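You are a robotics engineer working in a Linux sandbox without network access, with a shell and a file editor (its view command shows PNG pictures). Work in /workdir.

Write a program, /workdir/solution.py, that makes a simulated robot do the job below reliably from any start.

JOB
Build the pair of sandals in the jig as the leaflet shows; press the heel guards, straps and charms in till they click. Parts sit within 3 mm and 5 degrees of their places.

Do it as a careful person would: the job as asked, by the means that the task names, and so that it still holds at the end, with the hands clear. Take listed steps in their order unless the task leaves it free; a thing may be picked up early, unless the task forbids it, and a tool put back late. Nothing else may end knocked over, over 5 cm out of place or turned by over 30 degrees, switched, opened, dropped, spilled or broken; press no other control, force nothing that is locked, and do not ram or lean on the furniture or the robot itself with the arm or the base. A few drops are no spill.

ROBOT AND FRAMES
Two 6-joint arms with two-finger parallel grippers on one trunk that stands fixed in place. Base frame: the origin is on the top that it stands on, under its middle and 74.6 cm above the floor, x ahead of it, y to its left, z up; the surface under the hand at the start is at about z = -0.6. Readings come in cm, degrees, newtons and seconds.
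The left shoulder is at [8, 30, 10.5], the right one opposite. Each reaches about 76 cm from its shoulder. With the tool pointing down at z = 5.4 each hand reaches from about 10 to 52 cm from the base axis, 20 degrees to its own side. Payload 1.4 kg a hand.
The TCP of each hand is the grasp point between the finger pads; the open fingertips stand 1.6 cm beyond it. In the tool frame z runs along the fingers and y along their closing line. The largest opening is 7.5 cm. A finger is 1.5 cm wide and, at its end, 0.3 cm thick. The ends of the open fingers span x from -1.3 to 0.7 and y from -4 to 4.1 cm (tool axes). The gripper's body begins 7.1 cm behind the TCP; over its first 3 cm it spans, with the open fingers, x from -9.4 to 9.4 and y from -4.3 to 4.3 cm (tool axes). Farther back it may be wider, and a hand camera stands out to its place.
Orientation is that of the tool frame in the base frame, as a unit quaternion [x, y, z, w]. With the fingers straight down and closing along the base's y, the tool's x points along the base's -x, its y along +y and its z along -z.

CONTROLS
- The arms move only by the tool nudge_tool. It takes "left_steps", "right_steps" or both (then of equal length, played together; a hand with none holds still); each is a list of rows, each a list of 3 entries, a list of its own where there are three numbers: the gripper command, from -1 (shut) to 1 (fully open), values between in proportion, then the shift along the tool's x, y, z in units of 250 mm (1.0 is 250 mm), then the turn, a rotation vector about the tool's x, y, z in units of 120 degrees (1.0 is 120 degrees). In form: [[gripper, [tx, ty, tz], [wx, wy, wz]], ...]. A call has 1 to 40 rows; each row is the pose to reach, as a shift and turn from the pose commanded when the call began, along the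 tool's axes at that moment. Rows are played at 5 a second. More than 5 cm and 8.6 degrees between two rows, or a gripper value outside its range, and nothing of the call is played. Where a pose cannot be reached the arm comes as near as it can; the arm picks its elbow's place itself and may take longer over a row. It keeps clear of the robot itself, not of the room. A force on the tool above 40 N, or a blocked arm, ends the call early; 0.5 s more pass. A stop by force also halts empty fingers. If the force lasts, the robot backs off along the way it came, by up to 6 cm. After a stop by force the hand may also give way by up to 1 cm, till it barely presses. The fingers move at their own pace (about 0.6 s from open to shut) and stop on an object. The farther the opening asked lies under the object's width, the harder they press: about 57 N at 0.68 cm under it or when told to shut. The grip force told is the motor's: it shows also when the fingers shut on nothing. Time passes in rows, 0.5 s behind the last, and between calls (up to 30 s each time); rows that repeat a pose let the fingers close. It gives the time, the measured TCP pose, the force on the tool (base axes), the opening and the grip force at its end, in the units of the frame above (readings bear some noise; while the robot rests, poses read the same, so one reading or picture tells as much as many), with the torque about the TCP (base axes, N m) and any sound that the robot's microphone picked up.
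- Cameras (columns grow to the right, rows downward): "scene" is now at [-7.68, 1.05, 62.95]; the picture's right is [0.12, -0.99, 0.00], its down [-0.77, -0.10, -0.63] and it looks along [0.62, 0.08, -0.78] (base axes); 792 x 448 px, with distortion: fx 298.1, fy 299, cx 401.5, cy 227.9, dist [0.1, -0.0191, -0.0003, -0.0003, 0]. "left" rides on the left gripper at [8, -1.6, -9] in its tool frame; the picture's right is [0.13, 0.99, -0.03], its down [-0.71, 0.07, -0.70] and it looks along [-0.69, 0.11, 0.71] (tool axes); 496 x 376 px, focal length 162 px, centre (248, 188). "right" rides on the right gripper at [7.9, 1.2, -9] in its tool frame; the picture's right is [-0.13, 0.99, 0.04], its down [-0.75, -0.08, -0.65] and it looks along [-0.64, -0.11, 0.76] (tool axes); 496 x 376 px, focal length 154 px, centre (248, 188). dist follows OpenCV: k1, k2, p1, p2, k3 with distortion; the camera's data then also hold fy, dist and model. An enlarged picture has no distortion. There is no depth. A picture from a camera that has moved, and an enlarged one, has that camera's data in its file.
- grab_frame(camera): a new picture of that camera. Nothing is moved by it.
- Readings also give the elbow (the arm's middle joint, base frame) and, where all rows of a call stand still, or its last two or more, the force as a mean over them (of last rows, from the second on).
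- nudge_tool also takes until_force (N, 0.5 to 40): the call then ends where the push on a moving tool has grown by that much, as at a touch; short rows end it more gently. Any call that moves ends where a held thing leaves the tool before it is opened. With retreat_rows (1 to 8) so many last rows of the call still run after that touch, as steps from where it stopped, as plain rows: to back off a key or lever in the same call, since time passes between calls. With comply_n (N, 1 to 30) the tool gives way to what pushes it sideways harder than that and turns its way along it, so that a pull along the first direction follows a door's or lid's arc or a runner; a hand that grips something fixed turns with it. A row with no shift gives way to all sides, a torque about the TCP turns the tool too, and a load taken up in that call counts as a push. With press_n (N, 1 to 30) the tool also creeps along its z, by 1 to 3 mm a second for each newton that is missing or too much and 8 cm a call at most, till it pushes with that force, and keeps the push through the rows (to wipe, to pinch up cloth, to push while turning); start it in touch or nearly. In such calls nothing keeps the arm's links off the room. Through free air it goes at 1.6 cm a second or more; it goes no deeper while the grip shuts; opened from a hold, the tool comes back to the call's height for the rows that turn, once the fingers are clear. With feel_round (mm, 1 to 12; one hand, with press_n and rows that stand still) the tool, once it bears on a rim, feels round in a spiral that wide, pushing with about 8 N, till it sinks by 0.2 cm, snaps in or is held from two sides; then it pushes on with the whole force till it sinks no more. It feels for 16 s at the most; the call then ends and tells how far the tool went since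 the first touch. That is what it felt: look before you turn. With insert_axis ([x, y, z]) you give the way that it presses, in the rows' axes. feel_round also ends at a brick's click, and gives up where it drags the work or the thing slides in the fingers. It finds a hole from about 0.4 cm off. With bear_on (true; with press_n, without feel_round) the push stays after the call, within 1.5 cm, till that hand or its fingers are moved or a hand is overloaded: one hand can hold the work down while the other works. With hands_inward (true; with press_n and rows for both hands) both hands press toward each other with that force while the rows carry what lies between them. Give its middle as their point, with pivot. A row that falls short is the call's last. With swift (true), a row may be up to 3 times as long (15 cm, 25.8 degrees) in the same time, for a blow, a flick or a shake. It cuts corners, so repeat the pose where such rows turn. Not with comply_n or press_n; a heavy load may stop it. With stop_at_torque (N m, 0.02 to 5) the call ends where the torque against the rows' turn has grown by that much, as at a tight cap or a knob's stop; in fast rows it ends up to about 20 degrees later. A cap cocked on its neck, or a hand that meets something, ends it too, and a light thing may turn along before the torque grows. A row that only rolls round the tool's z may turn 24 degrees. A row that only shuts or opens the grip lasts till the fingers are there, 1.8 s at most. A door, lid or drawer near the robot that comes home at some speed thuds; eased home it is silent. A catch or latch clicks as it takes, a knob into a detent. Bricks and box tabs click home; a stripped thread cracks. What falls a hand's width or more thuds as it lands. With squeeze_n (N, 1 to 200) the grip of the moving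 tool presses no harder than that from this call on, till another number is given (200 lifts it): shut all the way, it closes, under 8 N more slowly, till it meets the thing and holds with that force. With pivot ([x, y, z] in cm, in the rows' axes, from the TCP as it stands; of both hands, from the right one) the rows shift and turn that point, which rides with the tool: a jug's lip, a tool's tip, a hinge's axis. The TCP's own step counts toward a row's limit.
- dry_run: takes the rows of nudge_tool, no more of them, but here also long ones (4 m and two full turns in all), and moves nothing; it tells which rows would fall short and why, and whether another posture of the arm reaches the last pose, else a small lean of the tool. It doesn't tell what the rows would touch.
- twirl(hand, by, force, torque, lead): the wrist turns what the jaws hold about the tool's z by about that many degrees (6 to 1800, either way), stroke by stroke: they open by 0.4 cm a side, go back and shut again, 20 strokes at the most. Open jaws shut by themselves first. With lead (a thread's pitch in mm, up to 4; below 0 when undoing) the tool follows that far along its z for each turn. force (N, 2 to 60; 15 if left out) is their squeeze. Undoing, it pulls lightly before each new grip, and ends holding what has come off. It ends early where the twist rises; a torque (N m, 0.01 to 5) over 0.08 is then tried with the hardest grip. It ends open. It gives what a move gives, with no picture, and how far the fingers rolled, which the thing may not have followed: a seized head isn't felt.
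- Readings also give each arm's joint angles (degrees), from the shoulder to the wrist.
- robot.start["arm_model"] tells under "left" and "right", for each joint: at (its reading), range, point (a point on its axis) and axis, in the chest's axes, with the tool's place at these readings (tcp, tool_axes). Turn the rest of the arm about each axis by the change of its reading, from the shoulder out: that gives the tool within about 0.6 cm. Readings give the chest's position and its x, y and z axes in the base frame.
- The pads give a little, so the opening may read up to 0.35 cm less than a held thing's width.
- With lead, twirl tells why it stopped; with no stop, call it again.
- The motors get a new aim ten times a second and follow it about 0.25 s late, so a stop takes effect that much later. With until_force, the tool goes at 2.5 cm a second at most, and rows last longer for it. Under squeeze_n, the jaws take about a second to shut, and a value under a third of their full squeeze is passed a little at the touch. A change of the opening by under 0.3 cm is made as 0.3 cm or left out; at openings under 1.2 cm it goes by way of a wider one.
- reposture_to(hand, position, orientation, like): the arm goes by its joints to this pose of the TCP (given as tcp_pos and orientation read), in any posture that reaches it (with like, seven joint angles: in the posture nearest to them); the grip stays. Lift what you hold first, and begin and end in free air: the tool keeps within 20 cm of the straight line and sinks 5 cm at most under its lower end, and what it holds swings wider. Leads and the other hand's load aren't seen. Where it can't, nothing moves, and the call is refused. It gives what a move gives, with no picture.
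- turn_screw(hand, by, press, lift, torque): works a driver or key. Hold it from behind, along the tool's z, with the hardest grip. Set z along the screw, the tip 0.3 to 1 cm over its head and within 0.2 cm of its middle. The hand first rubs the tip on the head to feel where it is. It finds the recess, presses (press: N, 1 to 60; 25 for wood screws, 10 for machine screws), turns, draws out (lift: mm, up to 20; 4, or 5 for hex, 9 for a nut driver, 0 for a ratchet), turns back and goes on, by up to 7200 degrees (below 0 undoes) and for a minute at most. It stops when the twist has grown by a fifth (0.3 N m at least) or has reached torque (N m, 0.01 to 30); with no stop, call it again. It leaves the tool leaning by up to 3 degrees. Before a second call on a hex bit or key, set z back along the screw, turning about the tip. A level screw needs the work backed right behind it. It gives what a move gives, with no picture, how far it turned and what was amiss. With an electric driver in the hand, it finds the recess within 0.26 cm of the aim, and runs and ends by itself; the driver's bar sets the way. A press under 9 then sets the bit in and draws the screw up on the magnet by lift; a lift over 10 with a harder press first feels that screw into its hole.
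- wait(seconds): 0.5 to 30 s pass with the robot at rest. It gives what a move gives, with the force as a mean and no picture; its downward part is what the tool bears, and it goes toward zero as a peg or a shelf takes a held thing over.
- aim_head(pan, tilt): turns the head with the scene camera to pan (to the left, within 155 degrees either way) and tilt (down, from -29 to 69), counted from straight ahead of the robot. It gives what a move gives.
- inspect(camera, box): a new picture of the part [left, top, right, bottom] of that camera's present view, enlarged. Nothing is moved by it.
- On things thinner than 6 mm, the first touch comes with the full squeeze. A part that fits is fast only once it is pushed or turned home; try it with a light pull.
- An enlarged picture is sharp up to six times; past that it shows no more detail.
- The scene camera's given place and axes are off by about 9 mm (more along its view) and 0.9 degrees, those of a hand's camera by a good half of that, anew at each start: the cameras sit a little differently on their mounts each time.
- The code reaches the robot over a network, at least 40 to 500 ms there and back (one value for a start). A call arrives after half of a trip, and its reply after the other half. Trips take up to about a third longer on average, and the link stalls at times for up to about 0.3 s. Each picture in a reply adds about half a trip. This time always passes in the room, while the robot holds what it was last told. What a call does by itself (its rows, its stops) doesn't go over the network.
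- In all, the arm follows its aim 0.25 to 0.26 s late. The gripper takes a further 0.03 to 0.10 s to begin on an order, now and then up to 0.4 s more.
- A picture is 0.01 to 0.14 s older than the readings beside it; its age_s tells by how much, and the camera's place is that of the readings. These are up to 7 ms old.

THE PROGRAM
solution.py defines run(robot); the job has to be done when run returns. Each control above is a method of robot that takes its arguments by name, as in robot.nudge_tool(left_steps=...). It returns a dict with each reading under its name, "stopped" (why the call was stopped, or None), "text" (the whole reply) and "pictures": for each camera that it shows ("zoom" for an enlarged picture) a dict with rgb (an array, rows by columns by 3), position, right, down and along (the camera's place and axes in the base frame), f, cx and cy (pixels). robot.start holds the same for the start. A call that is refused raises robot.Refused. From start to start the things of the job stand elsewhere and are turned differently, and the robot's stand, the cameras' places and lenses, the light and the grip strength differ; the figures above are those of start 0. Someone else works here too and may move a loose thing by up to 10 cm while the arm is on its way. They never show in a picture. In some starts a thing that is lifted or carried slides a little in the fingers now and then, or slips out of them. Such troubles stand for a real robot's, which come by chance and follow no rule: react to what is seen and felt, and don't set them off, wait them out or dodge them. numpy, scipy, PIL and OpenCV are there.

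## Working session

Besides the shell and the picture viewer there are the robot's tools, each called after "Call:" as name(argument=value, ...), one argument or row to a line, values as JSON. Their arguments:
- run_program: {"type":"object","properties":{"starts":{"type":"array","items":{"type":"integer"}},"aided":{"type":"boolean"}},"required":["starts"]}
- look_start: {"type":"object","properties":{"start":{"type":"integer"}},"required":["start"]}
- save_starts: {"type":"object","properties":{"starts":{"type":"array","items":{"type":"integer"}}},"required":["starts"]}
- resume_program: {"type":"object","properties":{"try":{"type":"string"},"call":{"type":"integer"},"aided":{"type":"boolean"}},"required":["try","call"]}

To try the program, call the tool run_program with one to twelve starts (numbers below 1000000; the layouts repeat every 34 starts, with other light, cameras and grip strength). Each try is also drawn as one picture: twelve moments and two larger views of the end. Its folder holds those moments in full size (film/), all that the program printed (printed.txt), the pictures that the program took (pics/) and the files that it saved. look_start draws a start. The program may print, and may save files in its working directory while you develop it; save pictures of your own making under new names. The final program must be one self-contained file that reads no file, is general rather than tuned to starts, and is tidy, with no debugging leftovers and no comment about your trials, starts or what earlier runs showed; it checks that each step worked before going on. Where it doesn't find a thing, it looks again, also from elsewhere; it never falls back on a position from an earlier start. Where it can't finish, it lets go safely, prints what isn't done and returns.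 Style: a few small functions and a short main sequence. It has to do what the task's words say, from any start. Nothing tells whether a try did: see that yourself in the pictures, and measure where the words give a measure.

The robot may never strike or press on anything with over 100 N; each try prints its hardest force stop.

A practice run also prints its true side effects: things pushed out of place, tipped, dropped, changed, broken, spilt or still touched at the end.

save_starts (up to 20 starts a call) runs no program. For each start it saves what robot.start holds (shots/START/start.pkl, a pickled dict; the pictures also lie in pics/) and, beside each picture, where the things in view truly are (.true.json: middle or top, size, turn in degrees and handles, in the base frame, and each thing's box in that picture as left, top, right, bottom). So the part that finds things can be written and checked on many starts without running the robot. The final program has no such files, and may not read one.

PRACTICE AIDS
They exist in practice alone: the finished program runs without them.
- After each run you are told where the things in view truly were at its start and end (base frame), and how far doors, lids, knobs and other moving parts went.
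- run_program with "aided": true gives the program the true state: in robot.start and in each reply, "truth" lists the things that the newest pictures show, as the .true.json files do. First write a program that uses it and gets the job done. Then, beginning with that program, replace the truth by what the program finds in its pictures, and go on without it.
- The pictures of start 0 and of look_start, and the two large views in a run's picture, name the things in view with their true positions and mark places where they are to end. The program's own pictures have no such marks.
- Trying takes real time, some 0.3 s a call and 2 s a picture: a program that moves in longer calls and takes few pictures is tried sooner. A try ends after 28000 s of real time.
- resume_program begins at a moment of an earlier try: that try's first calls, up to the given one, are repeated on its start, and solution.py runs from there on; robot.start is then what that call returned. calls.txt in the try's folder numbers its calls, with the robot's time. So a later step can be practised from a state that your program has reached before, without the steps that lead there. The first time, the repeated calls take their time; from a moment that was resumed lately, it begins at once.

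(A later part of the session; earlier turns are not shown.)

```bash
cd /workdir; cat src/1_geometry.py src/1z_dev.py src/2_parts.py
```

```text
"""Builds the pair of sandals in the jig.

All poses are 4 x 4 matrices (cm, degrees) in the jig's frame: the origin is on the table under the
jig's middle, x points to the right foot, y to the toes and z up. Parts are found by matching
their outlines in the pictures, and both arms are calibrated by looking at the jig.
"""
import contextlib
import copy
import itertools
from collections import namedtuple

import cv2
import numpy as np
from scipy import fft, ndimage
from scipy.interpolate import CubicSpline
from scipy.optimize import least_squares
from scipy.spatial import ConvexHull
from scipy.spatial.transform import Rotation

cv2.setNumThreads(1)
RANDOM = np.random.default_rng(0)
norm = np.linalg.norm


class Trouble(Exception):
    """A step that did not work out."""


# ------------------------------------------------------------------ poses

def turn(axis, angle):
    """Turn(s) about 'x', 'y' or 'z'."""
    angle = np.radians(angle)
    i, j = {'x': (1, 2), 'y': (2, 0), 'z': (0, 1)}[axis]
    T = np.zeros(np.shape(angle) + (4, 4)) + np.eye(4)
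    T[..., i, i] = T[..., j, j] = np.cos(angle)
    T[..., j, i] = np.sin(angle)
    T[..., i, j] = -T[..., j, i]
    return T


def pose(p=(0, 0, 0), R=np.eye(3)):
    T = np.zeros(np.broadcast_shapes(np.shape(p)[:-1], R.shape[:-2]) + (4, 4)) + np.eye(4)
    T[..., :3, :3], T[..., :3, 3] = R[..., :3, :3], p
    return T


def lift(height):
    return pose((0, 0, height))


def spin(vector):
    return Rotation.from_rotvec(vector, degrees=True).as_matrix()


def angles(T):
    return Rotation.from_matrix(T[..., :3, :3]).as_rotvec(degrees=True)


def inv(T):
    R = np.swapaxes(T[..., :3, :3], -1, -2)
    return pose(-(R @ T[..., :3, 3:])[..., 0], R)


def move(T, points):
    """Points as the pose(s) place them."""
    turned = np.asarray(points, float) @ np.swapaxes(T[..., :3, :3], -1, -2)
    return turned + (T[..., None, :3, 3] if np.ndim(points) > 1 else T[..., :3, 3])


def gap(A, B):
    """Shift and turn, along the world's axes, that lead from A to B."""
    return np.concatenate([B[..., :3, 3] - A[..., :3, 3], angles(B @ inv(A))], -1)


def nudged(T, step):
    return pose(T[:3, 3] + step[:3], spin(step[3:]) @ T[:3, :3])


def unit(v):
    return v / (norm(v, axis=-1, keepdims=True) + 1e-12)


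def tilt(T):
    return np.degrees(np.arccos(np.clip(T[..., 2, 2], -1, 1)))


def righted(down):
    """The least turn that makes this direction point down."""
    axis = np.cross(down, (0, 0, -1.)) + (1e-9, 0, 0)
    return pose(R=spin(unit(axis) * np.degrees(np.arccos(np.clip(-down[2], -1, 1)))))


def heading(T):
    return np.degrees(np.arctan2(T[1, 0] - T[0, 1], T[0, 0] + T[1, 1]))


# ------------------------------------------------------------------ outlines and solids

def arc(radius, first, last, count, centre=(0, 0)):
    a = np.radians(np.linspace(first, last, count))
    return np.c_[np.cos(a), np.sin(a)] * radius + centre


def circle(radius, count=20, centre=(0, 0)):
    return arc(radius, 0, 360, count + 1, centre)[:-1]


def rounded(width, length, radius, count=4):
    corners = np.array([(1, 1), (-1, 1), (-1, -1), (1, -1)]) * (width / 2 - radius, length / 2 - radius)
    return np.vstack([arc(radius, 90 * k, 90 * k + 90, count, c) for k, c in enumerate(corners)])


def smooth(outline, count):
    closed = np.vstack([outline, outline[:1]])
    spline = CubicSpline(np.arange(len(closed)), closed, bc_type='periodic')
    return spline(np.arange(count) * len(outline) / count)


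def grow(outline, by):
    along = unit(np.roll(outline, -1, 0) - outline)
    both = along + np.roll(along, 1, 0)
    return outline + both[:, ::-1] * (1, -1) * 2 * by / (both * both).sum(1, keepdims=True)


def mirror(outline):
    return np.asarray(outline)[::-1] * (-1, 1)


def ring(outline, z):
    return np.c_[outline, np.full(len(outline), float(z))]


def skin(*rings):
    """Triangles that join these rings."""
    a = np.array(rings, float)
    b = np.roll(a, -1, 1)
    tri = np.concatenate([np.stack(c, 2).reshape(-1, 3, 3) for c in ((a[:-1], b[:-1], b[1:]), (a[:-1], b[1:], a[1:]))])
    return tri[norm(np.cross(tri[:, 1] - tri[:, 0], tri[:, 2] - tri[:, 0]), axis=1) > 1e-9]


def loft(*rings):
    """Triangles of the closed solid through these rings."""
    first, last = (np.zeros_like(r) + np.mean(r, 0) for r in (rings[0], rings[-1]))
    tri = skin(first, *rings, last)
    return tri if np.linalg.det(tri).sum() > 0 else tri[:, ::-1]


def prism(outline, bottom, top):
    return loft(ring(outline, bottom), ring(outline, top))


def cavity(outline, bottom, top):
    return skin(ring(grow(outline, .01), top), ring(outline, top), ring(outline, bottom), ring(grow(outline, -.01), bottom))


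class Mesh:
    """A shape's triangles, with samples along its edges: place, direction and the two faces' normals."""

    def __init__(self, solids, step, shown=None, floors=(), like=None):
        self.tri, self.step, self.floors = np.concatenate(solids), step, floors
        normals = unit(np.cross(self.tri[:, 1] - self.tri[:, 0], self.tri[:, 2] - self.tri[:, 0]))
        a, b = self.tri.reshape(-1, 3), np.roll(self.tri, -1, 1).reshape(-1, 3)
        index = {(tuple(p), tuple(q)): i for i, (p, q) in enumerate(zip(a.round(5), b.round(5)))}
        pairs = np.array([(i, index[q, p]) for (p, q), i in index.items() if index.get((q, p), -1) > i])
        pairs = pairs[(normals[pairs[:, 0] // 3] * normals[pairs[:, 1] // 3]).sum(1) < .9999]
        self.pair = pairs = like.pair if like else pairs  # DEV
        start, span = a[pairs[:, 0]], (b - a)[pairs[:, 0]]
        counts = np.maximum(1, np.round(norm(span, axis=1) / step)).astype(int)
        self.count = counts = like.count if like else counts  # DEV
        i = np.repeat(np.arange(len(pairs)), counts)
        self.points = start[i] + span[i] * np.concatenate([(np.arange(n) + .5) / n for n in counts])[:, None]
        self.along, self.face1, self.face2 = unit(span)[i], normals[pairs[i, 0] // 3], normals[pairs[i, 1] // 3]
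        self.weight = np.minimum(1, (norm(span, axis=1) / counts)[i] / step) * (shown(self.points) if shown else 1)
        self.sharp = (self.face1 * self.face2).sum(1) < .72
        self.convex = (np.cross(self.face1, self.face2) * self.along).sum(1) > 0
        corners = np.unique(a.round(4), axis=0)
        self.hull = corners[ConvexHull(corners).vertices]
        self.middle = (corners.min(0) + corners.max(0)) / 2
        self.centre_of_mass = np.average(self.tri.sum(1) / 4, 0, np.linalg.det(self.tri))
        self.size = 2 * norm(corners - self.middle, axis=1).max()

    def squashed(self, grasp, share):
        """The shape as it looks when the fingers press it to this share of its width."""
        mesh, axis = copy.copy(self), grasp[:3, 1]
        mesh.points, mesh.tri = (p + (share - 1) * ((p - grasp[:3, 3]) @ axis)[..., None] * axis for p in (self.points, self.tri))
        return mesh
NOTE, LAST, COUNT = [''], [None, None], [0, 0, 0.]  # DEV
def log(*a):  # DEV
    np.set_printoptions(precision=2, suppress=True, linewidth=250)  # DEV
    with open('log.txt', 'a') as f: print('%d %.0fs' % (COUNT[1], COUNT[2]), *[round(float(x), 2) if isinstance(x, (float, np.floating)) else x for x in a], file=f)  # DEV
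def snap(view, thing, T, blockers=None, squash=None):  # DEV
    import pickle, os  # DEV
    os.makedirs('snaps', exist_ok=True); COUNT[0] += 1; v = copy.copy(view); v.blurs = {}; v.rgb = cv2.imencode('.png', view.rgb)[1]  # DEV
    pickle.dump(dict(view=v, name=thing.name, guess=thing.T, squash=squash, T=T, blockers=None if blockers is None else blockers.astype('f'), tool=LAST[1].tool, width=LAST[1].width, truth=LAST[0].get('truth')), open('snaps/%04d.pkl' % COUNT[1], 'wb'))  # DEV
def snap_plan(bench, view):  # DEV
    import pickle  # DEV
    im = np.ascontiguousarray(np.clip(from_above(view, PLAN, .6)[0] / view.white * 170, 0, 255).astype('uint8')[..., ::-1]); u = Room.chart.lookup(bench.clutter, PLAN.points())  # DEV
    im[u > 0] = im[u > 0] * .6 + np.where(u[u > 0, None] > 8, (0, 60, 100), (100, 0, 100))  # DEV
    for p in bench.things(): cv2.polylines(im, [PLAN.cells(p.outline).round().astype('int32')], 1, (255, 255, 0))  # DEV
    cv2.imwrite('plan%04d.png' % COUNT[1], im[::-1]); v = copy.copy(view); v.blurs = {}; v.rgb = cv2.imencode('.jpg', view.rgb, [1, 97])[1]  # DEV
    pickle.dump(dict(view=v, q=[a.q for a in bench.arms], stand=bench.stand, T={p.name: p.T for p in bench.things()}), open('plan%04d.pkl' % COUNT[1], 'wb'))  # DEV


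# ------------------------------------------------------------------ the jig and the parts (right foot)

JIG_TOP, POCKET_FLOOR, SOLE_HEIGHT = .98, .37, 2.09
POCKET = smooth(np.array([
    (-.2, -8.65), (1.45, -8.4), (2.75, -7.12), (3.12, -5.05), (3.35, -2.03), (3.58, .98), (3.6, 4.01), (3.01, 6.46),
    (1.53, 8.13), (-.4, 8.58), (-2.18, 7.96), (-3.24, 6.32), (-3.55, 3.97), (-3.48, 1.01), (-3.26, -1.99),
    (-3.06, -5), (-2.75, -6.99), (-1.76, -8.24)]), 54)
SOLE, HEEL, ROUND_AT, SQUARE_AT = grow(POCKET, -.11), (0, -5.65), (0, -5.42), (0, 3.18)
RECESS_DEPTH, WELL_DEPTH = .5, 1.29
TOE = np.array([(2.53, 6.1), (2.13, 6.81), (1.53, 7.43), (.815, 7.84), (-.1, 8.02), (-1.05, 7.9), (-1.88, 7.48), (-2.53, 6.63)])
STRAP_SLOT = np.array([(2.53, 1.33), (2.93, 1.33), (2.93, 5.43), (2.53, 5.43)])
GUARD_SLOT = np.vstack([arc(2.52, 186.7, 353.3, 11, HEEL), arc(2.15, 352.2, 187.8, 11, HEEL)])
FLANK = np.vstack([GUARD_SLOT[11], (2.53, -1.45), STRAP_SLOT])
RECESS = np.vstack([FLANK, TOE, mirror(FLANK), GUARD_SLOT[:11]])
BED = grow(np.vstack([FLANK[1], TOE, FLANK[1] * (-1, 1), GUARD_SLOT[:10:-1]]), -.075)
LETTERS = {'left': [(-.36, -6.15), (.4, -6.15), (.4, -5.86), (0, -5.86), (0, -4.22), (-.36, -4.22)],
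           'right': [(-.45, -6.15), (-.1, -6.15), (-.1, -5.3), (.1, -5.3), (.1, -6.15), (.47, -6.15), (.47, -4.4), (.3, -4.22), (-.45, -4.22)]}
PLATE, BOLTS = rounded(21, 21, .5), np.array([(-11.65, 0, 0), (11.65, 0, 0)])
POCKETS = POCKET + (5, 0), mirror(POCKET + (5, 0))
JIG = Mesh([prism(PLATE, POCKET_FLOOR, JIG_TOP), prism(PLATE, 0, POCKET_FLOOR - .001),
            *(cavity(o, POCKET_FLOOR, JIG_TOP) for o in POCKETS)], .5, lambda p: abs(p[:, 2] - POCKET_FLOOR + .001) > 1e-4)
BED_HEIGHT, CUSHION_HEIGHT, GUARD_HEIGHT, STRAP_HEIGHT, RACK_HEIGHT, HEAD, PEG = .85, .7, 3.56, 4.56, 1.29, .8, .6
ROUND, SQUARE = circle(1.484, 24), rounded(3.37, 2.97, .78)
RACK_HOLES = [(3.6 * k - 9, 0) for k in range(6)]


def sole_mesh(flip):
    def shown(points):
        on_floor = [cv2.pointPolygonTest(flip(BED).astype('f'), point[:2], True) > -.2 for point in points]
        return (abs(points[:, 2] + WELL_DEPTH + .001) > 1e-4) & (on_floor | (abs(points[:, 2] + RECESS_DEPTH) > 1e-4))
    wells = [cavity(o, -WELL_DEPTH, -RECESS_DEPTH) for o in (circle(1.555, 20, ROUND_AT), rounded(3.49, 3.12, .86) + SQUARE_AT)]
    slots = [cavity(grow(o, -.002), -WELL_DEPTH - .001, -RECESS_DEPTH) for o in (STRAP_SLOT, mirror(STRAP_SLOT), GUARD_SLOT)]
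    layers = [prism(flip(SOLE), -WELL_DEPTH, 0), prism(flip(SOLE), -SOLE_HEIGHT, -WELL_DEPTH - .001)]
    return Mesh([*layers, cavity(flip(RECESS), -RECESS_DEPTH, 0), *wells, *slots], .25, shown, [ring(flip(RECESS), -RECESS_DEPTH)])


def footbed_mesh(flip, letter):
    return Mesh([prism(flip(BED), 0, BED_HEIGHT), cavity(np.array(letter), BED_HEIGHT - .005, BED_HEIGHT)], .25)


def guard_mesh():
    section = np.array([(2.215, GUARD_HEIGHT), (2.485, GUARD_HEIGHT), (2.485, 0), (2.215, 0)])
    return Mesh([loft(*[np.c_[np.outer(section[:, 0], way), section[:, 1]] for way in arc(1, 190.2, 349.8, 13)])], .15)


def strap_mesh():
    ways = np.vstack([(1, 0), arc(1, 0, 90, 7)])
    half = np.vstack([(2.92, 1.24), ways[1:] * (2, 1.96) + (.92, STRAP_HEIGHT - 1.96)])
    outer = np.vstack([half, mirror(half)])
    inner = outer - .36 * np.vstack([ways, mirror(ways)])
    band = loft(*[np.array([(o[0], -2.8, o[1]), (o[0], 2.8, o[1]), (i[0], 2.8, i[1]), (i[0], -2.8, i[1])]) for o, i in zip(outer, inner)])
    tabs = [prism(rounded(.33, 3.98, .01, 2) + (x, .4), 0, 1.241) for x in (-2.735, 2.735)]
    holes = [cavity(circle(.265, 12, (0, y)), STRAP_HEIGHT - .005, STRAP_HEIGHT) for y in (-1.9, 0, 1.9)]
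    return Mesh([band, *tabs, *holes], .2, lambda p: abs(p[:, 2] - 1.241) > 1e-4)


def rack_mesh():
    holes = [cavity(circle(.255, 12, at), RACK_HEIGHT - .005, RACK_HEIGHT) for at in RACK_HOLES]
    return Mesh([prism(rounded(21.94, 2.8, .03, 2), 0, RACK_HEIGHT), *holes], .2)


def charm_mesh(outline):
    peg = loft(ring(circle(.138, 12), -PEG), ring(circle(.24, 12), .19 - PEG), ring(circle(.24, 12), .001))
    return Mesh([prism(outline, 0, HEAD), peg], .08, lambda p: abs(p[:, 2] - .001) > 1e-4)


def both_halves(half):
    """A closed outline from its right half, which runs from the heel end to the toe end."""
    return np.vstack([half, mirror(half[1:-1])])


def five_times(half):
    """A five-fold outline from half a sector, which runs from a notch to the point at the toe end."""
    sector = np.vstack([half, mirror(half[1:-1])])
    return np.vstack([sector @ turn('z', 72 * k)[:2, :2].T for k in range(5)])


CHARMS = {
    'cloud': both_halves(np.array([(0, -.49), (.621, -.49), (.81, -.396), (.896, -.195), (.898, -.02), (.697, .195), (.487, .226),
                                   (.435, .454), (.221, .616), (0, .659)])),
    'ball': circle(.78, 24),
    'star': five_times(np.array([(.309, .425), (.077, .842), (0, .878)])),
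    'diamond': rounded(1.37, 1.37, .195, 3) @ turn('z', 45)[:2, :2],
    'heart': both_halves(np.array([(0, -.773), (.086, -.69), (.742, .021), (.819, .256), (.745, .524), (.52, .7), (.226, .703), (0, .531)])),
    'flower': five_times(np.array([(.323, .446), (.293, .632), (.169, .764), (0, .815)]))}


def stable_rests(mesh, symmetry):
    """Directions, in a shape's own frame, that may point down while it lies at rest."""
    planes = ConvexHull(mesh.hull).equations
    normals, depths = planes[:, :3], -planes @ (*mesh.centre_of_mass, 1)
    feet = mesh.centre_of_mass + normals * depths[:, None]
    stable = ((feet @ normals.T + planes[:, 3]).max(1) < .02) & (depths < 2.2 * depths.min() + .1)
    rests = []
    for normal in normals[stable][np.argsort(depths[stable])]:
        if all((symmetry[:, :3, :3] @ normal @ rest).max() < .9 for rest in rests):
            rests.append(normal)
    return rests


def steadiness(mesh, rest):
    """By how many degrees a shape can be tipped before it falls off this rest."""
    points = move(righted(rest), mesh.hull - mesh.centre_of_mass)
    foot = points[points[:, 2] < points[:, 2].min() + .003 * mesh.size]
    return np.degrees(np.arctan2((foot[:, :2] @ circle(1).T).max(0).min(), -foot[0, 2]))


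def orientations(rests, symmetry, step):
    """Turns that lay a shape on each of these rests at all headings, leaving out look-alikes."""
    turns = []
    for rest in rests:
        alike = (symmetry[:, :3, :3] @ rest @ rest > .999).sum()
        turns += list(turn('z', np.arange(0, 360 / alike, step)) @ righted(rest))
    return np.array(turns)


def folds(count):
    return turn('z', np.arange(count) * 360 / count)


class Part:
    """A thing on the table. Its place is `seat` in the frame of its `host`, which it enters by `entry` cm."""

    def __init__(self, name, kind, mesh, colour, symmetry=folds(1), host=None, seat=None, entry=0., outlines=None):
        self.name, self.kind, self.mesh, self.colour, self.symmetry = name, kind, mesh, colour, symmetry
        self.host, self.seat, self.entry, self.outlines = host, seat, entry, outlines
        self.rests = stable_rests(mesh, symmetry) if kind in ('guard', 'strap', 'charm') else [np.array([0, 0, -1.])]
        self.T, self.last_place, self.wrong_places, self.sights, self.failed_holds, self.tries = None, np.zeros(3), [], [], [], 0
        self.placed = self.clicked = self.confirmed = self.seen_closely = self.turned_over = False

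    @property
    def middle(self):
        return move(self.T, self.mesh.middle)

    @property
    def seats(self):
        """Its place as it may be turned there, all looking alike."""
        return self.host.T @ self.seat @ self.symmetry

    @property
    def outline(self):
        """The ground that it covers."""
        return cv2.convexHull(move(self.T, self.mesh.hull)[:, :2].astype('f'))[:, 0]

    def distance_to(self, points):
        """From the ground that it covers to the nearest of the points; below 0 for one inside."""
        outline = self.outline
        return -max(cv2.pointPolygonTest(outline, (float(p[0]), float(p[1])), True) for p in points)

    def lose(self):
        self.last_place = self.middle * (1, 1, 0)
        self.wrong_places = [] if self.confirmed else self.wrong_places + [self.last_place]
        self.T, self.confirmed, self.seen_closely = None, False, False

    def look_alike(self, T, like):
        """Of the poses that look the same as T, the one that is turned least from `like`."""
        return T @ self.symmetry[norm(angles(inv(like) @ T @ self.symmetry), axis=1).argmin()]

    def poses_at(self, point, step, rests=None):
        """All the ways it may lie with its middle at the point."""
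        return pose(point) @ orientations(rests or self.rests, self.symmetry, step) @ pose(-self.mesh.middle)


def make_parts():
    """The rack, and the parts in the order of the leaflet."""
    jig = Part('jig', 'jig', JIG, 'dark')
    jig.T, jig.placed = np.eye(4), True
    feet = [('left', mirror, -5, 'orange', [('cloud', 'white', 1), ('ball', 'blue', 24), ('star', 'yellow', 5)]),
            ('right', np.array, 5, 'teal', [('diamond', 'green', 4), ('heart', 'red', 1), ('flower', 'purple', 5)])]
    either_end = np.array([np.eye(4), lift(GUARD_HEIGHT) @ turn('y', 180)])
    either_face = np.array([np.eye(4), lift(CUSHION_HEIGHT) @ turn('y', 180)])
    parts = []
    for foot, flip, x, colour, charms in feet:
        sole = Part(foot + ' sole', 'sole', sole_mesh(flip), 'white', folds(1), jig, pose((x, 0, POCKET_FLOOR + SOLE_HEIGHT)), .6,
                    [flip(SOLE), flip(RECESS)])
        strap = Part(colour + ' strap', 'strap', strap_mesh(), colour, folds(1), sole, pose((0, 2.98, -1.24)), 1.24)
        parts += [sole, strap,
                  Part(colour + ' heel guard', 'guard', guard_mesh(), colour, either_end, sole, pose((0, -5.63, -1.26)), 1.26),
                  Part(foot + ' footbed', 'footbed', footbed_mesh(flip, LETTERS[foot]), 'cream', folds(1), sole, lift(-RECESS_DEPTH),
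                       RECESS_DEPTH, [flip(BED)])]
        for name, outline, shade, count, at in ('round', ROUND, 'blue', 24, ROUND_AT), ('square', SQUARE, 'pink', 2, SQUARE_AT):
            parts.append(Part('%s %s cushion' % (foot, name), 'cushion', Mesh([prism(outline, 0, CUSHION_HEIGHT)], .12), shade,
                              (folds(count)[:, None] @ either_face).reshape(-1, 4, 4), sole, pose((*at, .05 - WELL_DEPTH)), .75))
        for y, (name, shade, count) in zip((-1.9, 0, 1.9), charms):
            parts.append(Part('%s %s charm' % (shade, name), 'charm', charm_mesh(CHARMS[name]), shade, folds(count), strap,
                              pose((0, y, STRAP_HEIGHT)), PEG))
    parts.sort(key=lambda part: ('sole', 'cushion', 'footbed', 'guard', 'strap', 'charm').index(part.kind))
    return Part('rack', 'rack', rack_mesh(), 'dark', folds(2)), parts
```

```bash
cd /workdir; cat src/3_vision.py src/4_arm.py
```

```text
# ------------------------------------------------------------------ fitting shapes to pictures

def camera_pose(picture):
    u, _, v = np.linalg.svd(np.array([picture['right'], picture['down'], picture['along']], float).T)
    return pose(picture['position'], u @ v)


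class View:
    """A picture with the pose of its camera, and how light grey looks to that camera."""

    def __init__(self, picture, T, white=np.full(3, 150.)):
        self.rgb, self.T, self.white, self.blurs = picture['rgb'], T, white, {}
        self.focal = np.array([picture['f'], picture.get('fy') or picture['f']])
        self.centre = np.array([picture['cx'], picture['cy']]) - .5
        self.lens = np.zeros(2) if picture.get('dist') is None else picture['dist'][:2]
        self.size = np.array(self.rgb.shape[1::-1])

    def pixels(self, seen):
        """Pixels of points that are given in the camera's frame."""
        ray = seen[..., :2] / np.maximum(seen[..., 2:], 1e-3)
        if any(self.lens):
            r2 = np.minimum((ray * ray).sum(-1, keepdims=True), 3)
            ray = ray * (1 + self.lens[0] * r2 + self.lens[1] * r2 * r2)
        return ray * self.focal + self.centre

    def project(self, points):
        return self.pixels(move(inv(self.T), points))

    def shows(self, pixels, border=0):
        return ((pixels >= border) & (pixels <= self.size - 1 - border)).all(-1)

    def cropped(self, point, size):
        left, top, right, bottom = zoom_box(self, point, size, 20)
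        part = copy.copy(self)
        part.rgb, part.centre, part.blurs = self.rgb[top:bottom, left:right], self.centre - (left, top), {}
        part.size = np.array(part.rgb.shape[1::-1])
        return part

    def blurred(self, scale):
        if scale not in self.blurs:
            self.blurs[scale] = cv2.GaussianBlur(self.rgb.astype('f'), (0, 0), .7 * scale)
        return self.blurs[scale]


def zoom_box(view, point, size, least):
    """The pixels that hold the ball of this size around the point."""
    seen = move(inv(view.T), point)
    half = np.maximum(least, view.focal[0] * size / 2 * np.hypot(seen[:2], seen[2]) / max(seen[2], 3) ** 2)
    half = np.minimum(half, view.size / 2)
    middle = np.clip(view.project(point), half, view.size - half)
    return np.r_[middle - half, middle + half].round().astype(int).tolist()


def hidden(points, triangles):
    """Which points lie behind the back faces among the triangles, seen from the origin."""
    volume = np.linalg.det(triangles)
    triangles, volume = triangles[volume > 1e-9], volume[volume > 1e-9].astype('f')
    a, b, c = (points.astype('f') @ np.cross(triangles[:, i - 1], triangles[:, i]).T.astype('f') for i in range(3))
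    nearer = (1 - .04 / norm(points, axis=1)).astype('f')[:, None]
    return ((a >= 0) & (b >= 0) & (c >= 0) & ((a + b + c) * nearer > volume)).any(1)


Edges = namedtuple('Edges', 'index pixels normals outline weight')


def edges(mesh, T, view, blockers=None):
    """The edge samples in sight; on the outline, their normals point outward."""
    C = inv(view.T) @ T
    sight = unit(inv(C)[:3, 3] - mesh.points)
    front1, front2 = (mesh.face1 * sight).sum(1), (mesh.face2 * sight).sum(1)
    outline = (front1 * front2 < 0) & mesh.convex
    crease = mesh.sharp & (front1 > .05) & (front2 > .05)
    seen = move(C, mesh.points)
    pixels = view.pixels(seen)
    i = np.flatnonzero((outline | crease) & (mesh.weight > 0) & (seen[:, 2] > 2) & view.shows(pixels, 3))
    triangles = move(C, mesh.tri)
    if blockers is not None:
        triangles = np.r_[triangles, move(inv(view.T), blockers)]
    i = i[~hidden(seen[i], triangles)]
    along = view.pixels(seen[i] + .01 * mesh.along[i] @ C[:3, :3].T) - pixels[i]
    length = np.minimum(1, 100 * norm(along, axis=1) * seen[i, 2] / view.focal[0])
    normals = unit(along)[:, ::-1] * (-1, 1) * np.where(front1[i] > 0, 1, -1)[:, None]
    return Edges(i, pixels[i], normals, outline[i], length * mesh.weight[i])


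def scan(view, found, scale):
    """Offsets (pixels) and strengths of the picture's edges across each sample."""
    steps = np.arange(-9, 10) * scale
    across, along = found.normals[:, None, None], found.normals[:, None, None, ::-1] * (1, -1)
    grid = found.pixels[:, None, None] + across * steps[:, None, None] + along * scale * np.linspace([-3], [3], 5)
    colours = cv2.remap(view.blurred(scale), grid.astype('f').reshape(len(grid), -1, 2), None, cv2.INTER_LINEAR,
                        borderMode=cv2.BORDER_REPLICATE).reshape(len(grid), -1, 5, 3).mean(2)
    change = colours[:, 2:] - colours[:, :-2]
    contrast = np.sqrt((change.mean(2) ** 2 + 3 * change.var(2)) / (colours[:, 1:-1].mean(2) + 15))
    a, b, c = contrast[:, :-2], contrast[:, 1:-1], contrast[:, 2:]
    peak = (b > a) & (b >= c)
    offsets = steps[2:-2] + scale * peak * (c - a) / np.maximum(2 * (2 * b - a - c), 1e-6)
    return offsets, peak * b * b / (b * b + .08 + .3 / scale ** 2)


def match_edges(mesh, T, view, found, offsets, strengths, width):
    """For each sample: how its pixel follows the pose, the miss to its likeliest edge, and that edge's worth."""
    points = move(T, mesh.points[found.index])
    seen = move(inv(view.T), points)
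    pixels, normals = view.pixels(seen), found.normals
    misses = offsets - ((pixels - found.pixels) * normals).sum(1)[:, None]
    worths = strengths * np.exp(-.5 * (misses / width) ** 2)
    best = np.arange(len(points)), worths.argmax(1)
    slope = np.c_[normals * view.focal, -(normals * (pixels - view.centre)).sum(1)] / seen[:, 2:] @ view.T[:3, :3].T
    slopes = np.c_[slope, np.radians(np.cross(points - T[:3, 3], slope))]
    return np.c_[slopes, misses[best], worths[best], found.weight]


def fit(mesh, guess, views, spread, blockers=None, scales=(4, 2, 1, 1), axes=np.eye(3), start=None):
    """The pose near the guess at which the shape's edges lie on those in the views, and the share that do."""
    T = guess if start is None else start
    prior = np.kron(np.eye(2), axes.T) / np.array(spread)[:, None]
    prior = prior.T @ prior
    for scale in scales:
        scans = [(view, edges(mesh, T, view, blockers)) for view in views]
        scans = [(view, found, *scan(view, found, scale)) for view, found in scans if len(found.index) > 5]
        if not scans:
            return T, 0.
        for width in scale * np.array([3, 2.2, 1.6, 1.2, .9, .7]):
            rows = np.vstack([match_edges(mesh, T, *s, width) for s in scans])
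            slopes, (miss, worth, weight) = rows[:, :6], rows[:, 6:].T
            trusted = slopes.T * weight * worth / (worth + .15) / (4 * width * width)
            T = nudged(T, np.linalg.solve(prior + trusted @ slopes, trusted @ miss - prior @ gap(guess, T)))
    return T, weight @ worth / weight.sum()


def edge_field(image):
    """Each pixel's edge strength (0 to 1) and the doubled angle of its gradient, as a complex number."""
    image = image.astype('f')
    grey = image.mean(2, keepdims=True)
    image = grey + 1.7 * (image - grey)
    slope = (cv2.Sobel(image, -1, 1, 0) + 1j * cv2.Sobel(image, -1, 0, 1)) / 4
    field = (slope * slope).mean(2) / (grey[..., 0] + 15)
    return field / (abs(field) + 1)


# Hue (degrees), its tolerance and the range of saturation, after white balance
COLOURS = {'blue': (-153, 20, .3, 9), 'pink': (-15, 16, .25, .8), 'cream': (53, 14, .27, .62), 'orange': (32, 13, .5, 9),
           'teal': (178, 18, .3, 9), 'yellow': (53, 12, .58, 9), 'green': (105, 28, .3, 9), 'red': (4, 19, .5, 9),
           'purple': (-88, 25, .22, 9), 'white': (0, 999, -1, .09), 'dark': (0, 999, -1, .25)}


def chroma(balanced):
    """Colour as a complex number: its angle is the hue, its length the saturation."""
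    red, green, blue = np.moveaxis(np.log(balanced + .03), -1, 0)
    return red - (green + blue) / 2 + .866j * (green - blue)


def tint(balanced, colour):
    """How much each pixel looks like this colour, from 0 to 1."""
    hue, tolerance, least, most = COLOURS[colour]
    c = chroma(balanced)
    off = np.degrees(np.angle(c * np.exp(-1j * np.radians(hue)).astype('F')))
    inside = np.minimum(abs(c) - least, most - abs(c)) / .1 + .5
    level = balanced.max(-1)
    bright = {'white': level - .45, 'dark': np.minimum(.62 - level, 9 * level)}.get(colour, level - .08) / .15
    return (np.exp(-(off / tolerance) ** 4) * inside.clip(0, 1) * bright.clip(0, 1)).astype('f')


def evidence(image, white, colour, border):
    """Maps of how well an outline (16 directions) or a crease (8) would lie on each pixel."""
    image = cv2.GaussianBlur(image.astype('f'), (0, 0), .6)
    field, shade = edge_field(image), tint(image / white.astype('f'), colour)
    ways = np.exp(2j * np.pi * np.arange(16) / 16).astype('F')
    creases = [abs(field) * ((field / (abs(field) + 1e-6) / way ** 2).real.clip(0, 1)) ** 2 for way in ways[:8]]
    outlines = []
    for k, way in enumerate(ways):
        inside, outside = (ndimage.shift(shade, (step * way.imag, step * way.real), order=1) for step in (1.8, -1.8))
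        outlines.append(creases[k % 8] + inside * (1 - outside) - .6)
    maps = [cv2.GaussianBlur(m.astype('f'), (0, 0), .8) for m in outlines + [.6 * (c - .2) for c in creases]]
    return np.pad(maps, ((0, 0), (border, border), (border, border)))


def search(mesh, poses, view, reach, colour, blockers=None, detail=50):
    """Slides each pose across the view, by up to `reach` cm, to where it matches best: scores and poses."""
    depth = move(inv(view.T), move(poses[0], mesh.middle))[2]
    scale = min(1., detail * depth / (mesh.size * view.focal[0]))
    per_cm = scale * view.focal[0] / depth
    r = int(reach * per_cm) + 1
    small = cv2.resize(view.rgb, None, fx=scale, fy=scale, interpolation=cv2.INTER_AREA)
    windows = np.lib.stride_tricks.sliding_window_view(evidence(small, view.white, colour, r + 1), (2 * r + 1,) * 2, (1, 2))
    scores, slid = [], []
    for T in poses:
        found = edges(mesh, T, view, blockers)
        x, y = ((found.pixels + .5) * scale + .5).round().astype(int).T
        way = np.round(np.arctan2(*found.normals.T[::-1]) * 8 / np.pi).astype(int)
        rays = np.c_[(found.pixels + 2 * found.normals / scale - view.centre) / view.focal, np.ones(len(x))]
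        rim = found.outline & ~hidden(999 * rays, move(inv(view.T) @ T, mesh.tri))
        total = np.tensordot(found.weight.astype('f'), windows[np.where(rim, way % 16, 16 + way % 8), y, x], 1)
        dy, dx = np.unravel_index(total.argmax(), total.shape)
        scores.append(total.max() * mesh.step / (3 * mesh.size))
        slid.append(pose(view.T[:3, :2] @ (dx - r, dy - r) / per_cm) @ T)
    return np.array(scores), np.array(slid)


def best_pose(part, poses, view, reach, spread, tries=4, blockers=None):
    """The best fit among the poses that match best when slid across the view: its score, pose and share of edges."""
    scores, slid = search(part.mesh, poses, view, reach, part.colour, blockers)
    pixel = part.mesh.size * view.focal[0] / norm(slid[0, :3, 3] - view.T[:3, 3]) / 50
    scales = np.maximum(1, np.array([1.5, 1, .6, .3]) * pixel)
    fits = [fit(part.mesh, slid[i], [view], spread, blockers, scales) for i in np.argsort(-scores)[:tries]]
    fitted = np.array([T for T, _ in fits])
    scores = (search(part.mesh, fitted, view, 0, part.colour, blockers)[0] + [share for _, share in fits]) / 2
    return scores.max(), *fits[scores.argmax()]


# ------------------------------------------------------------------ the arms

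LINKS = [('z', (0, 0, 0)), ('y', (2, 0, 0)), ('y', (0, 0, 26.4)), ('y', (-6, 0, 24.5)), ('x', (0, 0, 7.4)), ('z', (0, 0, 0))]
TOOL = pose((4.4, 0, 16.63))
LIMITS = np.array([(-145, 145), (-88, 118), (2, 175), (-88, 88), (-88, 88), (-118, 118)])
FRICTION = np.array([.25, .7, -.55, .55, .55, .4])  # how far each joint trails its command, signed for dithering
STIFFNESS = np.array([2.44, 2.44, 2.44, .305, .305, .305])  # N cm per square degree
WIDEST, TIP = 7.5, 1.6
# A finger's cross-sections: z, back and front x, inner and outer y
FINGER = np.array([(TIP, -.5, .65, .005, .2), (-1.1, -3, .65, .08, .68), (-3, -5, .65, .2, 1.5), (-5.2, -8.5, .65, .28, 2.55)])


def chain(q):
    """Frames of the six joints and of the tool, in the arm's own frame."""
    frames = [np.eye(4)]
    for j, (axis, offset) in enumerate(LINKS):
        frames.append(frames[-1] @ pose(offset) @ turn(axis, q[..., j]))
    return np.stack(frames[1:] + [frames[-1] @ TOOL], -3)


def forward(q):
    return chain(q)[..., -1, :, :]


def inverse(T):
    """Joint angles for tool poses in the arm's own frame; NaN where out of reach."""
    wrist = (T @ inv(TOOL))[..., :3, 3]
    q1 = np.arctan2(wrist[..., 1], wrist[..., 0])
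    R = turn('z', -np.degrees(q1)) @ T
    pitch = (np.arctan2(R[..., 0, 2], R[..., 2, 2]) + np.pi / 4) % (2 * np.pi) - np.pi / 4
    x, z = norm(wrist[..., :2], axis=-1) - 2 - 7.4 * np.sin(pitch), wrist[..., 2] - 7.4 * np.cos(pitch)
    upper, fore = 26.4, np.hypot(6, 24.5)
    cos = (x * x + z * z - upper ** 2 - fore ** 2) / (2 * upper * fore)
    bend = np.arccos(np.where(abs(cos) < .97, cos, np.nan))
    q2 = np.arctan2(x, z) - np.arctan2(fore * np.sin(bend), upper + fore * np.cos(bend))
    q3 = bend + np.arctan2(6, 24.5)
    q5, q6 = -np.arcsin(np.clip(R[..., 1, 2], -1, 1)), np.arctan2(R[..., 1, 0], R[..., 1, 1])
    return np.degrees(np.stack([q1, q2, q3, pitch - q2 - q3, q5, q6], -1))


def leeway(q):
    """Degrees to the nearest joint limit."""
    return np.nan_to_num(np.minimum(q - LIMITS[:, 0], LIMITS[:, 1] - q).min(-1), nan=-99)


def jacobian(q):
    """How the tool shifts and turns with each joint."""
    places = forward(q + np.r_[np.zeros((1, 6)), .01 * np.eye(6)])
    return gap(places[0], places[1:]).T / .01


def gravity_loads(q):
    """Rough moments of the arm's weight about its joints."""
    frames = chain(q)
    places, axes = frames[..., :6, :3, 3], np.stack([frames[..., j, :3, 'xyz'.index(a)] for j, (a, _) in enumerate(LINKS)], -2)
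    masses = np.array([0, .6, 1.1, .75, .65, .8])
    centres = np.concatenate([places[..., :5, :], move(frames[..., 5, :, :], [(0, 0, 8.8)])], -2)
    levers = np.einsum('jk,...kx->...jx', np.triu(np.ones((6, 6))) * masses, centres) - masses[::-1].cumsum()[::-1, None] * places
    return (np.cross(levers, (0, 0, -.1)) * axes).sum(-1)


def finger_rings(width, side):
    return [np.array([(x, side * (y + width / 2), z) for x, y in ((back, inner), (front, inner), (front, outer), (back, outer))])
            for z, back, front, inner, outer in FINGER]


def finger_triangles(width):
    return np.vstack([loft(*finger_rings(width, side)) for side in (-1, 1)])


def finger_points(width):
    """Points on both fingers, for one opening or many."""
    points = []
    for z in TIP - np.array([0, .25, .5, .8, 1.2, 1.8, 2.7, 3.6, 4.6, 5.7, 6.8]):
        back, front, inner, outer = (np.interp(-z, -FINGER[:, 0], column) for column in FINGER.T[1:])
        points += itertools.product(np.linspace(back, front, 5), (-outer, -inner, inner, outer), [z])
    return points + np.sign(points) * (0, .5, 0) * np.asarray(width)[..., None, None]


class Arm:
    """One arm: what its motors read (`read`), where its joints truly are (`q`), and its moves."""

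    # Calibration terms: base pose, camera mount, joint offsets, and the joints' sag and play under load
    USUAL = np.array([[0] * 6, [0] * 6, [0] * 6, [.02, .04, .02, .2, .22, .2], [.14, .33, .15, .1, .11, .14]])
    SPREAD = np.array([[1.5, 1.5, 1.5, 1, 1.5, 2], [.45, .45, .8, .5, .5, .5], [1e-3, 1, 1.5, 2, 2, 2],
                       [.01, .02, .06, .15, .15, .1], [.05, .12, .05, .08, .05, .05]])

    def __init__(self, robot, side, stand):
        self.robot, self.side, self.stand, self.other = robot, side, stand, None
        self.mounting = pose((6, 30 if side == 'left' else -30, 10.5))
        self.picture = robot.start['pictures'][side]
        self.given_base, self.given_mount = stand @ self.mounting, inv(self.tool_reading(robot.start)) @ inv(self.mounting) @ camera_pose(self.picture)
        self.sightings, self.touches, self.bias, self.opening, self.white = [], [], np.zeros(6), WIDEST, np.full(3, 150.)
        self.load, self.grasp, self.span, self.clicked, self.barred = None, None, None, False, []
        self.use(self.USUAL)
        self.take_readings(robot.start)
        self.synchronise()
        self.home = self.q

    def use(self, terms):
        self.terms, self.base = terms, nudged(self.given_base, terms[0])
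        self.mount = self.given_mount @ nudged(np.eye(4), terms[1])

    def errors(self, read, drive=0.):
        loads = gravity_loads(read) - np.degrees(STIFFNESS) / 100 * drive
        return self.terms[2] + self.terms[3] * loads + self.terms[4] * np.tanh(loads / (.27, .2, .35, .08, .14, .18))

    def tool_reading(self, reply):
        R = Rotation.from_quat(reply[self.side + '_orientation']).as_matrix()
        return inv(self.mounting) @ pose(reply[self.side + '_tcp_pos'], R)

    def take_readings(self, reply):
        """Blends the joint readings with the tool's finer position reading."""
        a, sign = reply[self.side + '_joint angles'], -1 if self.side == 'left' else 1
        read = np.array([sign * a[0], a[1], a[3], a[4], sign * (a[5] - 90), sign * a[6]])
        slopes, miss = jacobian(read), gap(forward(read), self.tool_reading(reply))
        trust = slopes.T / np.array([.015, .015, .015, .08, .08, .08]) ** 2
        self.read = read + np.linalg.solve(np.eye(6) / .04 ** 2 + trust @ slopes, trust @ miss)
        self.reply, self.width = reply, reply[self.side + '_grip_width']

    def synchronise(self):
        """Commands the present pose outright, so that the next rows start from a known command."""
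        self.command = self.read
        for back in (0, .5, 2):
            target = self.read.clip(LIMITS[:, 0] + back, LIMITS[:, 1] - back) - (0, 0, back, 0, 0, 0)
            T = self.mounting @ forward(target)
            try:
                self.take_readings(self.robot.reposture_to(
                    hand=self.side, position=T[:3, 3].tolist(), like=self.reply[self.side + '_joint angles'],
                    orientation=Rotation.from_matrix(T[:3, :3]).as_quat().tolist()))
            except self.robot.Refused:
                continue
            self.command = target
            return

    @property
    def q(self):
        return self.read + self.errors(self.read, self.command - self.read)

    @property
    def tool(self):
        return self.place(self.q)

    def place(self, q):
        return self.base @ forward(q)

    def joints(self, T):
        return inverse(inv(self.base) @ T)

    def leeway(self, q):
        return leeway(q - self.terms[2])

    def calibrate(self):
        """Fits the arm's errors to all sightings and touches of the jig."""
        read, drive, seen = (np.array(column) for column in zip(*self.sightings))

        def misses(x):
            self.use(x.reshape(5, 6) * self.SPREAD + self.USUAL)
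            placed = self.place(read + self.errors(read, drive)) @ self.mount @ seen
            felt = [move(self.place(at + self.errors(at, push)), finger_points(0))[:, 2].min() - JIG_TOP for at, push in self.touches]
            return np.r_[(gap(np.eye(4), placed) / [.05, .05, .05, .12, .12, .12]).ravel(), np.array(felt) / .015, x]
        best = least_squares(misses, ((self.terms - self.USUAL) / self.SPREAD).ravel(), loss='soft_l1', f_scale=2.5, max_nfev=20)
        misses(best.x)
        return best.fun[:6 * len(read)].reshape(-1, 6)  # DEV

    def rows(self, commands):
        steps = inv(forward(self.command)) @ forward(commands)
        return {self.side + '_steps': [[self.opening / 3.75 - 1, (s[:3, 3] / 25).tolist(), (w / 120).tolist()] for s, w in zip(steps, angles(steps))]}

    def play(self, commands, **options):
        for first in range(0, len(commands), 24):
            part = np.array(commands[first:first + 24])
            self.take_readings(self.robot.nudge_tool(**self.rows(part), **options))
            self.command = part[-1]
            self.clicked |= any(sound in self.reply['text'] for sound in ('snap', 'click'))
            if self.reply['stopped'] or 'short' in self.reply['text']:
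                why = self.reply['stopped'] or 'the arm fell short'
                log('STOP', self.reply['stopped'], self.reply['text'][:0], self.read, part[-1])  # DEV
                if not self.reply['stopped']:
                    self.barred.append(self.command + self.errors(self.command))
                for arm in self, self.other:  # a stop resets the commands of both
                    arm.take_readings(self.reply)
                    arm.synchronise()
                if 'squeeze_n' not in options:
                    raise Trouble(why)

    def commands(self, path):
        return path - self.errors(path - self.terms[2]) + self.bias

    def shake(self, path, strengths, extra=0., **options):
        """Follows the tool poses while all joints shake, by so many times their friction, and then stands still."""
        q = self.joints(path)
        if self.leeway(q).min() < 0:
            raise Trouble('the %s arm cannot reach there' % self.side)
        commands = self.commands(q) + extra
        shakes = np.outer(strengths * (-1) ** np.arange(len(path)), FRICTION)
        self.play(np.vstack([commands + shakes, commands[-1:]]), **options)

    def glide(self, goal, settle=0, stride=.8):
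        """Moves the tool straight to the goal; a fading shake of `settle` rows more takes out the joints' friction."""
        start = self.tool
        step = gap(start, goal)
        count = int(max(norm(step[:3]), norm(step[3:]) / 3) / stride) + 2
        shares = np.r_[np.linspace(0, 1, count + 1)[1:], np.ones(settle)]
        self.shake(np.array([nudged(start, share * step) for share in shares]), np.r_[np.full(count, 2.5), np.linspace(2.8, 1, settle)])

    def settle(self, goal, tolerance, points=((0, 0, TIP),)):
        """Glides to the goal till these points of the tool lie within the tolerance of their places."""
        for _ in range(4):
            self.glide(goal, 10)
            self.bias = (self.bias + .25 * (self.joints(goal) - self.q).clip(-.4, .4)).clip(-.35, .35)
            miss = norm((move(self.tool, points) - move(goal, points)) * (1, 1, .6), axis=1).max()
            log('  settle', miss, gap(goal, self.tool))  # DEV
            if miss < tolerance:
                break
        return miss

    def rise(self, height):
        """Goes straight up, as far as the arm can."""
        goals = pose(np.outer(np.linspace(height, .2, 8), (0, 0, 1))) @ self.tool
        self.glide(goals[np.argmax(self.leeway(self.joints(goals)) > 1)], 1, .5)

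    def give(self, T, point):
        """How far the joints give for each newton with which a point that rides with the tool presses down."""
        force, lever = -self.base[2, :3], self.base[:3, :3].T @ (point - T[:3, 3])
        return jacobian(self.joints(T)).T @ np.r_[force, np.radians(np.cross(lever, force))] / STIFFNESS

    def stir(self, T, point, reach, twist):
        """Presses lightly with the point while the tool circles round the pose and turns to and fro."""
        phase = np.linspace(0, 1, 22)
        size, way = abs(np.sin(np.pi * phase)) ** .5, np.exp(4j * np.pi * phase)
        steps = np.c_[reach * way.real, reach * way.imag, np.zeros((22, 3)), twist * np.sin(6 * np.pi * phase)] * size[:, None]
        self.shake(np.array([nudged(T, step) for step in steps]), np.full(22, 2.8), 3 * self.give(T, point))

    def push(self, T, point, forces):
        """Presses straight down with the point, with these forces one after the other."""
        self.shake(np.array([T] * len(forces)), np.full(len(forces), 2.), np.outer(forces, self.give(T, point)))

    def touch_down(self, T, level):
        """Lowers the fingers from the pose till they touch a surface near this level. Returns the surface's height."""
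        T = lift(level - .2 - move(T, finger_points(self.width))[:, 2].min()) @ T
        self.glide(T, 2, .4)
        self.push(T, move(T, (0, 0, TIP)), np.array([1, 2, 3, 3, 3, 3]))
        return move(self.tool, finger_points(self.width))[:, 2].min()

    def grip(self, opening, squeeze=200):
        self.opening = np.clip(opening, 0, WIDEST)
        self.play([self.command] * 3, squeeze_n=squeeze)

    def view(self, point, size):
        """An enlarged picture of the ball of this size around the point."""
        camera = self.tool @ self.mount
        reply = self.robot.inspect(camera=self.side, box=zoom_box(View(self.picture, camera), point, size, 31))
        LAST[:] = reply, self  # DEV
        return View(reply['pictures']['zoom'], camera, self.white)
```

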